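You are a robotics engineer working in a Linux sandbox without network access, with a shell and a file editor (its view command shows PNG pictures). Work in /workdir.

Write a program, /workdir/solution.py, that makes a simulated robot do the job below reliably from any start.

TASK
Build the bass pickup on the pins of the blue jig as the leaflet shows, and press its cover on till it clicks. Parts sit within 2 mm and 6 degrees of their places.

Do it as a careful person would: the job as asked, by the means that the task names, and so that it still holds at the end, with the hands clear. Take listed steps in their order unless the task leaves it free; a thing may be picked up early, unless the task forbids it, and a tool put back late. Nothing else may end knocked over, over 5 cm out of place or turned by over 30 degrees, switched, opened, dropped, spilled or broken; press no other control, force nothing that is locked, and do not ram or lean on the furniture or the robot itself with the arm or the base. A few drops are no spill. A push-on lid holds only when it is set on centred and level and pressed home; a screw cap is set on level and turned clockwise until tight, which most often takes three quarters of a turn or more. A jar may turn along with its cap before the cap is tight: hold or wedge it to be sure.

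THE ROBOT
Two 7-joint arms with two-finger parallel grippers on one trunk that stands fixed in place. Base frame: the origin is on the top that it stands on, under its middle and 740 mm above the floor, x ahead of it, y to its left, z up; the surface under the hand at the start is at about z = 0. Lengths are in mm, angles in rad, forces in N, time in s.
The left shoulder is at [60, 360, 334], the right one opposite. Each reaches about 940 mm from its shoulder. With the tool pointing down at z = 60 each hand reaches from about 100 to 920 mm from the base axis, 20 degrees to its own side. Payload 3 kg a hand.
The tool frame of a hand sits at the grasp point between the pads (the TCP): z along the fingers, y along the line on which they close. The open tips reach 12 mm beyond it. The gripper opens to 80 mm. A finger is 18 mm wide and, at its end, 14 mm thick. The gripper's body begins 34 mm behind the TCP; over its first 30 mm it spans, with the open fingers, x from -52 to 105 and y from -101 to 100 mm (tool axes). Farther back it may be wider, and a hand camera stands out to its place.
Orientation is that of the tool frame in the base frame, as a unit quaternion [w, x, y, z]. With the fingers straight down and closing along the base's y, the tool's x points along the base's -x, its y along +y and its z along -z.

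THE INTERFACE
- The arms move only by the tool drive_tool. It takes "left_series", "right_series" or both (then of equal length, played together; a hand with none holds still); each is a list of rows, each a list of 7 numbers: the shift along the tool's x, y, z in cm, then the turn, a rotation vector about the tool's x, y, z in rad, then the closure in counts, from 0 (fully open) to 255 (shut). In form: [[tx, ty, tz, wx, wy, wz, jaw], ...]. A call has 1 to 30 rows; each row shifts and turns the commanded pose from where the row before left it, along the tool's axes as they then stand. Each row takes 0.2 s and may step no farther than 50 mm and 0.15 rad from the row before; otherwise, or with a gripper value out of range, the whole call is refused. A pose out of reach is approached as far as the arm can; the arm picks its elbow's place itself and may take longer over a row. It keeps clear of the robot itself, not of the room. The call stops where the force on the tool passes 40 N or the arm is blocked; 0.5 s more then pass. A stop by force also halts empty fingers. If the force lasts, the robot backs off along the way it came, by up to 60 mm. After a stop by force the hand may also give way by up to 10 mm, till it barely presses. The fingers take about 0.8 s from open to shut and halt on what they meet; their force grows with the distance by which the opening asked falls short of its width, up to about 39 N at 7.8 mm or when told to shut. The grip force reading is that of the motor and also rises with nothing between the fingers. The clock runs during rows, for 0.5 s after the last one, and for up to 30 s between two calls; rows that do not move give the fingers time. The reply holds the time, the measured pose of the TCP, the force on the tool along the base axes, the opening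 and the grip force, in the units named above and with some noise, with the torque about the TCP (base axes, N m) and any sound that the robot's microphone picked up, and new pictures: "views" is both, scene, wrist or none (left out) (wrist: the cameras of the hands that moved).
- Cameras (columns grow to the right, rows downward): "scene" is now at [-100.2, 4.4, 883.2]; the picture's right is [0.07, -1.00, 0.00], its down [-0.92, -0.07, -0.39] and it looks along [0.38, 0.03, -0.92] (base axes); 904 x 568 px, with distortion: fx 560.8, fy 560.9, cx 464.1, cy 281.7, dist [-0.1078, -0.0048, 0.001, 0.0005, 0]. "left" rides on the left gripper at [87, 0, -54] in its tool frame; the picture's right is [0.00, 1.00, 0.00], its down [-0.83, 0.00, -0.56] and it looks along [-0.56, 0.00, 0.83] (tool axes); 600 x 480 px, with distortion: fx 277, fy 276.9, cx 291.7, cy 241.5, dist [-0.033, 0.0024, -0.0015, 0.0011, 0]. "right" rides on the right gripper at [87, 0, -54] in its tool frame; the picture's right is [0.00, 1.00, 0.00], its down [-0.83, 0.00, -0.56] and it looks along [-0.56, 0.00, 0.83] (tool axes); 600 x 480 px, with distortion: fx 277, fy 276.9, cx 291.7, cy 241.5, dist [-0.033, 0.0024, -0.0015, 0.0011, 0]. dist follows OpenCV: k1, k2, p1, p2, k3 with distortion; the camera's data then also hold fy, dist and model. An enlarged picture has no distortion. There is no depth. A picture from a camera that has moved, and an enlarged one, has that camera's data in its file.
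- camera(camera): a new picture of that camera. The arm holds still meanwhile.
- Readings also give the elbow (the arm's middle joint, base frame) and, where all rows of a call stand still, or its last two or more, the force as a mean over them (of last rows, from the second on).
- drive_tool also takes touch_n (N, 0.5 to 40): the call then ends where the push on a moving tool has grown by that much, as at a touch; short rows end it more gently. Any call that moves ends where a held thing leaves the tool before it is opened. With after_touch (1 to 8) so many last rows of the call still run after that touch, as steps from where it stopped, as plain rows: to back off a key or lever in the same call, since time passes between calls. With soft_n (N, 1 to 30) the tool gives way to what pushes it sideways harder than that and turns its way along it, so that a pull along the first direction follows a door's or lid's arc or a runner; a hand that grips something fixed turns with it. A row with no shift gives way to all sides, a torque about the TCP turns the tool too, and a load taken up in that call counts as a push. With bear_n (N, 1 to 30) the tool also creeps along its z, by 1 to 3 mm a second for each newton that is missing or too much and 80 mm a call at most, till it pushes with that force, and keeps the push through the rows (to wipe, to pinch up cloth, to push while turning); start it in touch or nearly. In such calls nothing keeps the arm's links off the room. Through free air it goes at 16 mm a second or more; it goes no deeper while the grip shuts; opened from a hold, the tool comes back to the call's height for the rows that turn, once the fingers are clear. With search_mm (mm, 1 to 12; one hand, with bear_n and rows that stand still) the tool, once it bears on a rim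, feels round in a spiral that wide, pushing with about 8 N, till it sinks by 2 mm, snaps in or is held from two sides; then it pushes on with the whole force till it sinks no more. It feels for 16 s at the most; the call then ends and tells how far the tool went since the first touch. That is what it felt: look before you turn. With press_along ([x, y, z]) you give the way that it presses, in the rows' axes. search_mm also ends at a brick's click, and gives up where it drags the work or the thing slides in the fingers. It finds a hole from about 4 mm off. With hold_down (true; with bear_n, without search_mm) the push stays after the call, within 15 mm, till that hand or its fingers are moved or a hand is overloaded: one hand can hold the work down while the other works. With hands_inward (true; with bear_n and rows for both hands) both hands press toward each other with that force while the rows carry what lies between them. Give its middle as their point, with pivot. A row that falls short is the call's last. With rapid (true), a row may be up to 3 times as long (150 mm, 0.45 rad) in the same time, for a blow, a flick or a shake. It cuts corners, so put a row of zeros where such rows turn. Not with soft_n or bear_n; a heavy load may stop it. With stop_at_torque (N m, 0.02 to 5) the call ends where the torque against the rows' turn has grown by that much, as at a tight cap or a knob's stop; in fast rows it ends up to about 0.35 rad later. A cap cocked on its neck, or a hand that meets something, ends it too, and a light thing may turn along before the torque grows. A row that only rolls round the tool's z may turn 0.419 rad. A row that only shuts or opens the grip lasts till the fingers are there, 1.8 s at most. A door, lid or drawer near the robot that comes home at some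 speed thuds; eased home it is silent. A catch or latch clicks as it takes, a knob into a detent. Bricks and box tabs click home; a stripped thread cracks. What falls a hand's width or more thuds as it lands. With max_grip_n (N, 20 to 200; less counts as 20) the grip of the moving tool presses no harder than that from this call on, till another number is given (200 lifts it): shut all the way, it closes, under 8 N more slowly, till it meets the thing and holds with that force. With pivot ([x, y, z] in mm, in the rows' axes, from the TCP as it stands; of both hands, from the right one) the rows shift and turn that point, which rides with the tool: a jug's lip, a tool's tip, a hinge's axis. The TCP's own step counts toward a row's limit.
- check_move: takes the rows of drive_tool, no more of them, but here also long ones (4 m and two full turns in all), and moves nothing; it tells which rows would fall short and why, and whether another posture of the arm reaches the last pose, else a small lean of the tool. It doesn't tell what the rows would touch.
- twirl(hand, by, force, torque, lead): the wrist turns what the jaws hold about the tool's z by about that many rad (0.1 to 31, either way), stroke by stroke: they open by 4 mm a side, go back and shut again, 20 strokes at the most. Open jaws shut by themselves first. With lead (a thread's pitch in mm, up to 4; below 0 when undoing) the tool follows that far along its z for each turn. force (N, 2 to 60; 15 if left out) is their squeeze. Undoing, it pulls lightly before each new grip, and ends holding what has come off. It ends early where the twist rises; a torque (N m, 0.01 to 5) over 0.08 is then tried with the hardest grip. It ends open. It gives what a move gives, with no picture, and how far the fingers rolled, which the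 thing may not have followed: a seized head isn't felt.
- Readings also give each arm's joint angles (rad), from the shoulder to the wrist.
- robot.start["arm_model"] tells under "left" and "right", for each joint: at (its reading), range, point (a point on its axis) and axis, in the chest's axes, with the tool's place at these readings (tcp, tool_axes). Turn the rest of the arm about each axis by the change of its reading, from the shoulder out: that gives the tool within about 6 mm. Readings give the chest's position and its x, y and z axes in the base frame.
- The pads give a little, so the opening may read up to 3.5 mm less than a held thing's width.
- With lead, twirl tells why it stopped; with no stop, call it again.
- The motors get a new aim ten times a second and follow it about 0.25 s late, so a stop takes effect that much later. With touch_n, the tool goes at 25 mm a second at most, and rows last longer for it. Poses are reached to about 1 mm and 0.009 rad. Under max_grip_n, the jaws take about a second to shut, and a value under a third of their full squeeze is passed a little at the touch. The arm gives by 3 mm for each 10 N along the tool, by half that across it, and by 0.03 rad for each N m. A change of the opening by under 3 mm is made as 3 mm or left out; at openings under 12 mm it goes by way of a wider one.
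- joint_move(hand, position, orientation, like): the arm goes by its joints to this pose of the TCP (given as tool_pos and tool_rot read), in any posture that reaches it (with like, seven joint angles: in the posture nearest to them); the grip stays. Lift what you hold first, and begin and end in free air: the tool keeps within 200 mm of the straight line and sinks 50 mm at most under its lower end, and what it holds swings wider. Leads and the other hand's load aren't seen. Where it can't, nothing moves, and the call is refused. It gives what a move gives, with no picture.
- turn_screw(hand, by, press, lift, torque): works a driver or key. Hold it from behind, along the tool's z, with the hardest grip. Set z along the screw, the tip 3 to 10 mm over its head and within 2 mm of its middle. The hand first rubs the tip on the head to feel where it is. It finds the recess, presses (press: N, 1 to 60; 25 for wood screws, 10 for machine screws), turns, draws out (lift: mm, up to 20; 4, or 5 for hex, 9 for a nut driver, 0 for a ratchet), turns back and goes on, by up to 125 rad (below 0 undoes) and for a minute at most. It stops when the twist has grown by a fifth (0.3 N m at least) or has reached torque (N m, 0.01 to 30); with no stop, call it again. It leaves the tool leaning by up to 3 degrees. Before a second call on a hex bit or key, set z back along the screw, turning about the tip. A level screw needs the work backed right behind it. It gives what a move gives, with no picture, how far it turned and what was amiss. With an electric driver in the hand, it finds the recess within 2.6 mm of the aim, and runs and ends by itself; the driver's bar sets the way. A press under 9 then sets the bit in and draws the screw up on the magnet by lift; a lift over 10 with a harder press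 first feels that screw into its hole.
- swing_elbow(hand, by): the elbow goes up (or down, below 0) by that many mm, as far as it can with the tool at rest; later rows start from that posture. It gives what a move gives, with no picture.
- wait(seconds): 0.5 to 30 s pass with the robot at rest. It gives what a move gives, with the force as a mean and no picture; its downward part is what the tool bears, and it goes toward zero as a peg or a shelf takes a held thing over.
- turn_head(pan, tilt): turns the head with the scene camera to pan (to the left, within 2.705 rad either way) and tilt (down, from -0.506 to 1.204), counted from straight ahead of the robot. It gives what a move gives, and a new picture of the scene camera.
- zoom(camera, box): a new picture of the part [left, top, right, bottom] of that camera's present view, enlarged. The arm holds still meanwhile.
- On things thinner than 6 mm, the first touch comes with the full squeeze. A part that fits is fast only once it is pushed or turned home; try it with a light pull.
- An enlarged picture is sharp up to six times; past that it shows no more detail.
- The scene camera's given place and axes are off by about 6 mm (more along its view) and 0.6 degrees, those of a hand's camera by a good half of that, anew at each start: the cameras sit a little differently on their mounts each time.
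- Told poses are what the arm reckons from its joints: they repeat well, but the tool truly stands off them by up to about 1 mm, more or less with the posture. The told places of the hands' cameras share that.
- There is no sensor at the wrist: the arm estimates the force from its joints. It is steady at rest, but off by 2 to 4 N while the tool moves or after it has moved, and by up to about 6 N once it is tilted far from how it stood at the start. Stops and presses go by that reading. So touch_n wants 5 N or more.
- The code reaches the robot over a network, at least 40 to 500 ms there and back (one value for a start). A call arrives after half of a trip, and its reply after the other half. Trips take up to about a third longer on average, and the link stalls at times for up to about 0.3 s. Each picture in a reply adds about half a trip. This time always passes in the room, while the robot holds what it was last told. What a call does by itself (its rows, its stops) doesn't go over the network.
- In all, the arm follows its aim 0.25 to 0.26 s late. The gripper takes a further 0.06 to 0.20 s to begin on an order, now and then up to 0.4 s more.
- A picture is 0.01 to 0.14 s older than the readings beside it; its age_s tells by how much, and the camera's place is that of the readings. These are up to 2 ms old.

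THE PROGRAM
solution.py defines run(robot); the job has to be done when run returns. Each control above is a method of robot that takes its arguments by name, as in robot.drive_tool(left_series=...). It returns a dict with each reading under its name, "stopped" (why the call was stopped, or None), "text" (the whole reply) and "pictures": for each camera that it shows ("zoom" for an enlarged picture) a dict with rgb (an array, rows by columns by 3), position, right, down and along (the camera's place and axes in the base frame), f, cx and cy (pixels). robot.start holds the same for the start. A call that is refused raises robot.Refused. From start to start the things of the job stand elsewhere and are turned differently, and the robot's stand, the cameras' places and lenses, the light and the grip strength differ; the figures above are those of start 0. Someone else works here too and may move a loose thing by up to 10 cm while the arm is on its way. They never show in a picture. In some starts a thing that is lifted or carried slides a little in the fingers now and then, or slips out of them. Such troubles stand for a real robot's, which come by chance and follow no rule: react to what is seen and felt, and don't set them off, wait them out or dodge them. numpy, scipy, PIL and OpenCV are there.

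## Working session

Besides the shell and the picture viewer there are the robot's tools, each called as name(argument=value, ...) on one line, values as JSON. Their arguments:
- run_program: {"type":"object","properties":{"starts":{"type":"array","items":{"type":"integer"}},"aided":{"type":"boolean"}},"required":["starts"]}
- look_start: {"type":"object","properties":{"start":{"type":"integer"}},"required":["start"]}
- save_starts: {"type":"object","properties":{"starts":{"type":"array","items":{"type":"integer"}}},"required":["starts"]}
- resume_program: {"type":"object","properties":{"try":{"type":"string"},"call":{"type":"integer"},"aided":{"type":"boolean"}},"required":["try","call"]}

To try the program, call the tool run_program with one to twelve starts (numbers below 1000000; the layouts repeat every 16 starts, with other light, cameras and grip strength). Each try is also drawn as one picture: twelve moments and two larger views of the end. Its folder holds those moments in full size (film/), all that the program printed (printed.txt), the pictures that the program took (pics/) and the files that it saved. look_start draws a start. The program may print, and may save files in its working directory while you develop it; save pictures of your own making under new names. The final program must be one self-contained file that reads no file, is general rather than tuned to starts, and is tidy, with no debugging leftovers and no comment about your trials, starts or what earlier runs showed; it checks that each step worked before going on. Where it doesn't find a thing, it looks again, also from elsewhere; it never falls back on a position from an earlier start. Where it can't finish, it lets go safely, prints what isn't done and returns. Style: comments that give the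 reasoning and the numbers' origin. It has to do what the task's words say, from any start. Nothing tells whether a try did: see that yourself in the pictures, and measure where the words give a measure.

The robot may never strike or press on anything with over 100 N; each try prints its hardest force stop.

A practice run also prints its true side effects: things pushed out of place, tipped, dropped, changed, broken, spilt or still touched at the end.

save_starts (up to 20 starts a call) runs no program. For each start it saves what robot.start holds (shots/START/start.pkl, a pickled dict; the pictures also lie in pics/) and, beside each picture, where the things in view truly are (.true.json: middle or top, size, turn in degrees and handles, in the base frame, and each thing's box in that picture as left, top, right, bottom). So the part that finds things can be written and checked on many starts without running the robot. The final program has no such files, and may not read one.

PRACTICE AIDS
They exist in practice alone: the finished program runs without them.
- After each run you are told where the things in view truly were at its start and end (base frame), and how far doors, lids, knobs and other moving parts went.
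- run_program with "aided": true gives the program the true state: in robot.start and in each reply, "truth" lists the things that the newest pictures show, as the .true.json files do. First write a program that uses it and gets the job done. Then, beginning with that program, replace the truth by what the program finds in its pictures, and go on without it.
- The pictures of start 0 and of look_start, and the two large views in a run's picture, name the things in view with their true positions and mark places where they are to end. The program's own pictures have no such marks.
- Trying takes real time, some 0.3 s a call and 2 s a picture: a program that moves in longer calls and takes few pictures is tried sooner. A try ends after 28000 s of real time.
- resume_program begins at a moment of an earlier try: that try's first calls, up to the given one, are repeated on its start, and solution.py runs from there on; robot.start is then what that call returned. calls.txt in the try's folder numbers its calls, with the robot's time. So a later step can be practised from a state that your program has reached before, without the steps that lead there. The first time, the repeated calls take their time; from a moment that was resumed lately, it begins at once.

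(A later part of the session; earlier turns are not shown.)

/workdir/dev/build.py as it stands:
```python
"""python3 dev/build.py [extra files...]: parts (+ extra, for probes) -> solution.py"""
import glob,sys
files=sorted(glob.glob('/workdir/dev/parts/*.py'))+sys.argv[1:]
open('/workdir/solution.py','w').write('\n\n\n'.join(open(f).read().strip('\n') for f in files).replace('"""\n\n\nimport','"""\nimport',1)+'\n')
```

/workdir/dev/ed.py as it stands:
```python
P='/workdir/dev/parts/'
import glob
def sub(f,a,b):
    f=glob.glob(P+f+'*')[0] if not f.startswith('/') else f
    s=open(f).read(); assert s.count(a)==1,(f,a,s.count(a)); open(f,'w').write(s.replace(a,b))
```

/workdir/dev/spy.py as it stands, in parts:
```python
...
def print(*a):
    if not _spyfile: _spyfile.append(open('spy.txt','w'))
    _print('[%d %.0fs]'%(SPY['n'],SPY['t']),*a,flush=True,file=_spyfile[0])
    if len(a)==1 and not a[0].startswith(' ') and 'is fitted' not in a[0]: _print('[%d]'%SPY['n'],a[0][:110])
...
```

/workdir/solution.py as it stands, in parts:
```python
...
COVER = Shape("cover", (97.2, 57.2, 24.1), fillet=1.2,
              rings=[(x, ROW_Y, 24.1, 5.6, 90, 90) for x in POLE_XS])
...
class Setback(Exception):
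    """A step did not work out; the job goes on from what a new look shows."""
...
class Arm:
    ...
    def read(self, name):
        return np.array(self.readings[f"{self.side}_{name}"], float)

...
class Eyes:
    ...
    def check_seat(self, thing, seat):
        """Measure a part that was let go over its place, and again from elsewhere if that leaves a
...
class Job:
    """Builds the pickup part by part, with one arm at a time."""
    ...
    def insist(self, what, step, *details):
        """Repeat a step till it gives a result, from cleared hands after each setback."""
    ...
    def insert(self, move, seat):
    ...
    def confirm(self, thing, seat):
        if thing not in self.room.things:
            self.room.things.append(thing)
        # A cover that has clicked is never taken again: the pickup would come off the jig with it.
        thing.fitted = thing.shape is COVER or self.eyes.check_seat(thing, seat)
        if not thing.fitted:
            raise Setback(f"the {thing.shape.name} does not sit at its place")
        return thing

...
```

```bash
cd /workdir && python3 - <<'EOF'
exec(open('/workdir/dev/ed.py').read())
old = '''        # A cover that has clicked is never taken again: the pickup would come off the jig with it.
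        thing.fitted = thing.shape is COVER or self.eyes.check_seat(thing, seat)
        if not thing.fitted:
'''
new = '''
        def judge():
            # A cover that has clicked is never taken again: the pickup would come off the jig with it.
            thing.fitted = thing.shape is COVER or self.eyes.check_seat(thing, seat)
            return True

        # A look that cannot be had says nothing about the part, so only the look is repeated.
        self.insist(f"checking the {thing.shape.name}", judge)
        if not thing.fitted:
'''
sub('80', old, new)
EOF
python3 dev/build.py; diff dev/final_v5.py solution.py; sed -n 1040,1072p solution.py
python3 - <<'EOF'
import sys, types
sys.path.insert(0, '/workdir')
import solution as S
class R:
    class Refused(Exception): pass
for answers in ([S.Setback("no clear way for the arm"), True], [True], [False], [S.Setback("x"), False]):
    job = S.Job.__new__(S.Job); job.robot = R; job.room = types.SimpleNamespace(things=[])
    log = []; job.clear_hands = lambda: log.append('clear')
    def check(thing, seat, it=iter(answers)):
        a = next(it)
        if isinstance(a, Exception): raise a
        return a
    job.eyes = types.SimpleNamespace(check_seat=check)
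    thing = types.SimpleNamespace(shape=S.POLE, fitted=False)
    try: print(job.confirm(thing, None) is thing, thing.fitted, log)
    except S.Setback as e: print('setback:', e, log)
EOF
```

```text
1946,1947c1946,1953
<         # A cover that has clicked is never taken again: the pickup would come off the jig with it.
<         thing.fitted = thing.shape is COVER or self.eyes.check_seat(thing, seat)
---
> 
>         def judge():
>             # A cover that has clicked is never taken again: the pickup would come off the jig with it.
>             thing.fitted = thing.shape is COVER or self.eyes.check_seat(thing, seat)
>             return True
> 
>         # A look that cannot be had says nothing about the part, so only the look is repeated.
>         self.insist(f"checking the {thing.shape.name}", judge)
        known = {}

        def clear(a, b):
            if not any(abs(np.r_[a, b] - move).max() < 0.1 for move in refused):
                line = np.linspace(a, b, int(abs(b - a).max() / 0.04) + 2)
                near = np.clip(2 - 3 * abs(line[:, None] - np.array([start, goal])).max(2), 0, 1)
                return (self.margins(line, obstacles) > (near[..., None] * allowed).min(1)).all()

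        for spread in (0, 0.2, 0.4, 0.6, 0.9):
            if spread:
                drawn = RANDOM.dirichlet((0.6, 0.6, 0.6), 60) @ [start, goal, PARKED]
                drawn += spread * RANDOM.normal(size=drawn.shape)
                drawn = np.clip(drawn, self.model.limits[0] + 0.1, self.model.limits[1] - 0.1)
                nodes += list(drawn[(self.margins(drawn, obstacles) > 0).all(1)][:25])
            lengths = 0.3 + np.linalg.norm((np.array(nodes)[:, None] - nodes) * (2, 2, 1.5, 2, 1, 1, 0.5), axis=2)
            for _ in range(150):
                for (i, j), good in known.items():
                    lengths[i, j] *= bool(good)
                before = dijkstra(lengths, indices=0, return_predecessors=True)[1]
                if before[1] < 0:
                    break
                path = [1]
                while path[0]:
                    path.insert(0, before[path[0]])
                for i, j in zip(path, path[1:]):
                    if (i, j) not in known:
                        known[i, j] = clear(nodes[i], nodes[j])
                    if not known[i, j]:
                        break
                else:
                    return [nodes[i] for i in path[1:]]
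        raise Setback("no clear way for the arm")

checking the pole: no clear way for the arm
True True ['clear']
True True []
setback: the pole does not sit at its place []
checking the pole: x
setback: the pole does not sit at its place ['clear']
```

run_program(starts=[246,254,255,256])

```text
start 246: the program ran to its end; ended at 1301 s after 782 calls; force stops 0; side effects: none; picture: runs/064_start246/film.png
truly, at the start (base frame, mm): brass baseplate middle [384.0, -269.0, 7.0], turned 97.0 degrees; ceramic bar magnet middle [159.0, -475.0, 4.0], turned 180.0 degrees; maple spacer middle [338.0, -562.0, 4.0], turned -81.0 degrees; wound coil middle [245.0, -198.0, 7.0], turned 74.0 degrees; maple spacer middle [405.0, -602.0, 4.0], turned -120.0 degrees; wound coil middle [460.0, -435.0, 7.0], turned -6.0 degrees; steel pole piece middle [216.0, -733.0, 12.0], turned 131.0 degrees; steel pole piece middle [462.0, -392.0, 12.0], turned -20.0 degrees; steel pole piece middle [216.0, -697.0, 12.0], turned 124.0 degrees; steel pole piece middle [149.0, -413.0, 12.0], turned -144.0 degrees; steel pole piece middle [538.0, -664.0, 12.0], turned 141.0 degrees; steel pole piece middle [282.0, -398.0, 12.0], turned -158.0 degrees; steel pole piece middle [238.0, -434.0, 12.0], turned -170.0 degrees; cream pickup cover middle [476.0, -203.0, 12.0], turned -91.0 degrees; ukulele neck leaflet middle [627.0, 48.0, 133.0], turned -90.0 degrees; pole block middle [252.0, -593.0, 7.0], turned -90.0 degrees
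truly, at the end (base frame, mm): brass baseplate middle [340.0, -408.0, 27.0], turned 90.0 degrees; wound coil middle [327.0, -409.0, 37.0], turned 90.0 degrees; wound coil middle [352.0, -407.0, 37.0], turned -90.0 degrees; steel pole piece middle [328.0, -418.0, 37.0], turned 156.0 degrees; steel pole piece middle [351.0, -436.0, 37.0], turned -133.0 degrees; steel pole piece middle [351.0, -398.0, 37.0], turned -70.0 degrees; steel pole piece middle [328.0, -437.0, 37.0], turned 130.0 degrees; steel pole piece middle [328.0, -380.0, 37.0], turned -30.0 degrees; steel pole piece middle [352.0, -379.0, 37.0], turned -76.0 degrees; steel pole piece middle [328.0, -399.0, 37.0], turned -148.0 degrees; steel pole piece middle [351.0, -417.0, 37.0], turned 140.0 degrees; cream pickup cover middle [340.0, -408.0, 34.0], turned -90.0 degrees; bass pickup leaflet middle [625.0, -403.0, 133.0], turned -88.0 degrees; polish spray middle [575.0, 428.0, 51.0], turned -90.0 degrees; wax tin middle [490.0, 343.0, 20.0], turned -90.0 degrees; lemon oil middle [575.0, 337.0, 38.0], turned -90.0 degrees
the baseplate is fitted
the spacer is fitted
the spacer is fitted
the magnet is fitted
the coil is fitted
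the coil is fitted
the pole is fitted
the pole is fitted
the pole is fitted
fitting the pole: the fingers met something on their way down
the pole is fitted
the pole is fitted
the pole is fitted
the pole is fitted
fitting the pole: no grip fits the pole
fitting the pole: the fingers met something on their way down
the pole is fitted
the cover is fitted
the pickup is built and its cover has clicked

start 254: the program ran to its end; ended at 650 s after 395 calls; force stops 0; side effects: none; picture: runs/064_start254/film.png
truly, at the start (base frame, mm): brass baseplate middle [215.0, 154.0, 7.0], turned 29.0 degrees; ceramic bar magnet middle [130.0, -179.0, 4.0], turned -67.0 degrees; maple spacer middle [367.0, -225.0, 4.0], turned -103.0 degrees; wound coil middle [337.0, 187.0, 7.0], turned -109.0 degrees; maple spacer middle [438.0, -194.0, 4.0], turned -107.0 degrees; wound coil middle [228.0, -10.0, 7.0], turned 74.0 degrees; steel pole piece middle [86.0, -112.0, 12.0], turned -3.0 degrees; steel pole piece middle [499.0, -83.0, 12.0], turned 36.0 degrees; steel pole piece middle [410.0, -57.0, 12.0], turned 105.0 degrees; steel pole piece middle [416.0, -288.0, 12.0], turned 134.0 degrees; steel pole piece middle [469.0, -83.0, 12.0], turned -140.0 degrees; steel pole piece middle [486.0, -182.0, 12.0], turned 109.0 degrees; steel pole piece middle [186.0, -193.0, 12.0], turned -81.0 degrees; steel pole piece middle [314.0, -190.0, 12.0], turned 23.0 degrees; cream pickup cover middle [438.0, 205.0, 12.0], turned -116.0 degrees; bass pickup leaflet middle [627.0, -7.0, 133.0], turned -90.0 degrees
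truly, at the end (base frame, mm): brass baseplate middle [340.0, -7.0, 27.0], turned 90.0 degrees; wound coil middle [328.0, -7.0, 37.0], turned -90.0 degrees; wound coil middle [353.0, -7.0, 37.0], turned 91.0 degrees; steel pole piece middle [328.0, 2.0, 37.0], turned 136.0 degrees; steel pole piece middle [352.0, 3.0, 37.0], turned 127.0 degrees; steel pole piece middle [353.0, -35.0, 37.0], turned -165.0 degrees; steel pole piece middle [328.0, 21.0, 37.0], turned -163.0 degrees; steel pole piece middle [353.0, -16.0, 37.0], turned 174.0 degrees; steel pole piece middle [328.0, -17.0, 37.0], turned 45.0 degrees; steel pole piece middle [328.0, -37.0, 37.0], turned -13.0 degrees; steel pole piece middle [352.0, 22.0, 37.0], turned 20.0 degrees; cream pickup cover middle [340.0, -7.0, 34.0], turned -90.0 degrees; ukulele neck leaflet middle [627.0, 448.0, 133.0], turned -90.0 degrees
the baseplate is fitted
the spacer is fitted
the spacer is fitted
the magnet is fitted
the coil is fitted
the coil is fitted
the pole is fitted
the pole is fitted
the pole is fitted
the pole is fitted
the pole is fitted
the pole is fitted
the pole is fitted
the pole is fitted
the cover is fitted
the pickup is built and its cover has clicked

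start 255: the program ran to its end; ended at 696 s after 444 calls; force stops 0; side effects: none; picture: runs/064_start255/film.png
truly, at the start (base frame, mm): brass baseplate middle [221.0, 49.0, 7.0], turned -5.0 degrees; ceramic bar magnet middle [134.0, -96.0, 4.0], turned 127.0 degrees; maple spacer middle [387.0, -182.0, 4.0], turned -83.0 degrees; wound coil middle [334.0, 229.0, 7.0], turned -73.0 degrees; maple spacer middle [473.0, -43.0, 4.0], turned -86.0 degrees; wound coil middle [439.0, 100.0, 7.0], turned -84.0 degrees; steel pole piece middle [399.0, 30.0, 12.0], turned 75.0 degrees; steel pole piece middle [268.0, 144.0, 12.0], turned -13.0 degrees; steel pole piece middle [333.0, -259.0, 12.0], turned 140.0 degrees; steel pole piece middle [131.0, 16.0, 12.0], turned 8.0 degrees; steel pole piece middle [267.0, -298.0, 12.0], turned -154.0 degrees; steel pole piece middle [225.0, -248.0, 12.0], turned 15.0 degrees; steel pole piece middle [389.0, -2.0, 12.0], turned -164.0 degrees; steel pole piece middle [350.0, -116.0, 12.0], turned 105.0 degrees; cream pickup cover middle [448.0, 259.0, 12.0], turned -7.0 degrees; ukulele neck leaflet middle [627.0, 498.0, 133.0], turned -90.0 degrees
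truly, at the end (base frame, mm): brass baseplate middle [340.0, 42.0, 27.0], turned -90.0 degrees; wound coil middle [327.0, 42.0, 37.0], turned -89.0 degrees; maple spacer middle [318.0, 42.0, 26.0], turned -90.0 degrees; wound coil middle [352.0, 42.0, 37.0], turned -90.0 degrees; steel pole piece middle [352.0, 14.0, 37.0], turned 165.0 degrees; steel pole piece middle [352.0, 52.0, 37.0], turned -103.0 degrees; steel pole piece middle [327.0, 33.0, 37.0], turned 140.0 degrees; steel pole piece middle [328.0, 14.0, 37.0], turned -82.0 degrees; steel pole piece middle [327.0, 71.0, 37.0], turned -64.0 degrees; steel pole piece middle [327.0, 51.0, 37.0], turned 40.0 degrees; steel pole piece middle [352.0, 33.0, 37.0], turned 106.0 degrees; steel pole piece middle [352.0, 71.0, 37.0], turned -165.0 degrees; cream pickup cover middle [340.0, 42.0, 34.0], turned -90.0 degrees; ukulele neck leaflet middle [627.0, 498.0, 133.0], turned -90.0 degrees
the baseplate is fitted
fitting the spacer: the spacer is not where it was seen
the spacer is fitted
the spacer is fitted
the magnet is fitted
the coil is fitted
the coil is fitted
the pole is fitted
the pole is fitted
the pole is fitted
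the pole is fitted
the pole is fitted
the pole is fitted
the pole is fitted
the pole is fitted
the cover is fitted
the pickup is built and its cover has clicked

start 256: the program ran to its end; ended at 635 s after 451 calls; force stops 1, the hardest at 40 N; side effects: none; picture: runs/064_start256/film.png
truly, at the start (base frame, mm): brass baseplate middle [264.0, 72.0, 7.0], turned 60.0 degrees; ceramic bar magnet middle [493.0, -178.0, 4.0], turned -86.0 degrees; maple spacer middle [318.0, -162.0, 4.0], turned -101.0 degrees; wound coil middle [197.0, -49.0, 7.0], turned 169.0 degrees; maple spacer middle [438.0, -168.0, 4.0], turned -89.0 degrees; wound coil middle [317.0, 223.0, 7.0], turned -108.0 degrees; steel pole piece middle [236.0, -90.0, 12.0], turned 108.0 degrees; steel pole piece middle [416.0, -55.0, 12.0], turned 31.0 degrees; steel pole piece middle [78.0, -246.0, 12.0], turned -119.0 degrees; steel pole piece middle [432.0, -101.0, 12.0], turned -77.0 degrees; steel pole piece middle [103.0, -172.0, 12.0], turned 13.0 degrees; steel pole piece middle [354.0, -158.0, 12.0], turned -111.0 degrees; steel pole piece middle [294.0, -34.0, 12.0], turned 142.0 degrees; steel pole piece middle [427.0, -274.0, 12.0], turned -46.0 degrees; cream pickup cover middle [430.0, 185.0, 12.0], turned -66.0 degrees; bass pickup leaflet middle [623.0, -24.0, 133.0], turned -88.0 degrees
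truly, at the end (base frame, mm): brass baseplate middle [340.0, -8.0, 27.0], turned 90.0 degrees; ceramic bar magnet middle [340.0, -8.0, 26.0], turned -90.0 degrees; wound coil middle [352.0, -8.0, 37.0], turned 90.0 degrees; maple spacer middle [319.0, -7.0, 26.0], turned -90.0 degrees; wound coil middle [328.0, -7.0, 37.0], turned -89.0 degrees; steel pole piece middle [352.0, 20.0, 37.0], turned 108.0 degrees; steel pole piece middle [352.0, -17.0, 37.0], turned -41.0 degrees; steel pole piece middle [328.0, 22.0, 37.0], turned -65.0 degrees; steel pole piece middle [352.0, 2.0, 37.0], turned -139.0 degrees; steel pole piece middle [328.0, -17.0, 37.0], turned 14.0 degrees; steel pole piece middle [328.0, -36.0, 37.0], turned -44.0 degrees; steel pole piece middle [353.0, -36.0, 37.0], turned -131.0 degrees; steel pole piece middle [328.0, 3.0, 37.0], turned -66.0 degrees; cream pickup cover middle [340.0, -8.0, 34.0], turned -90.0 degrees; ukulele neck leaflet middle [627.0, 448.0, 133.0], turned -90.0 degrees
the baseplate is fitted
the spacer is fitted
the spacer is fitted
the magnet is fitted
the coil is fitted
the coil is fitted
the pole is fitted
the pole is fitted
the pole is fitted
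the pole is fitted
the pole is fitted
the pole is fitted
the pole is fitted
the pole is fitted
the cover is fitted
the pickup is built and its cover has clicked
```

```bash
cd /workdir && cp solution.py dev/final_v6.py
```

```text
(no output)
```

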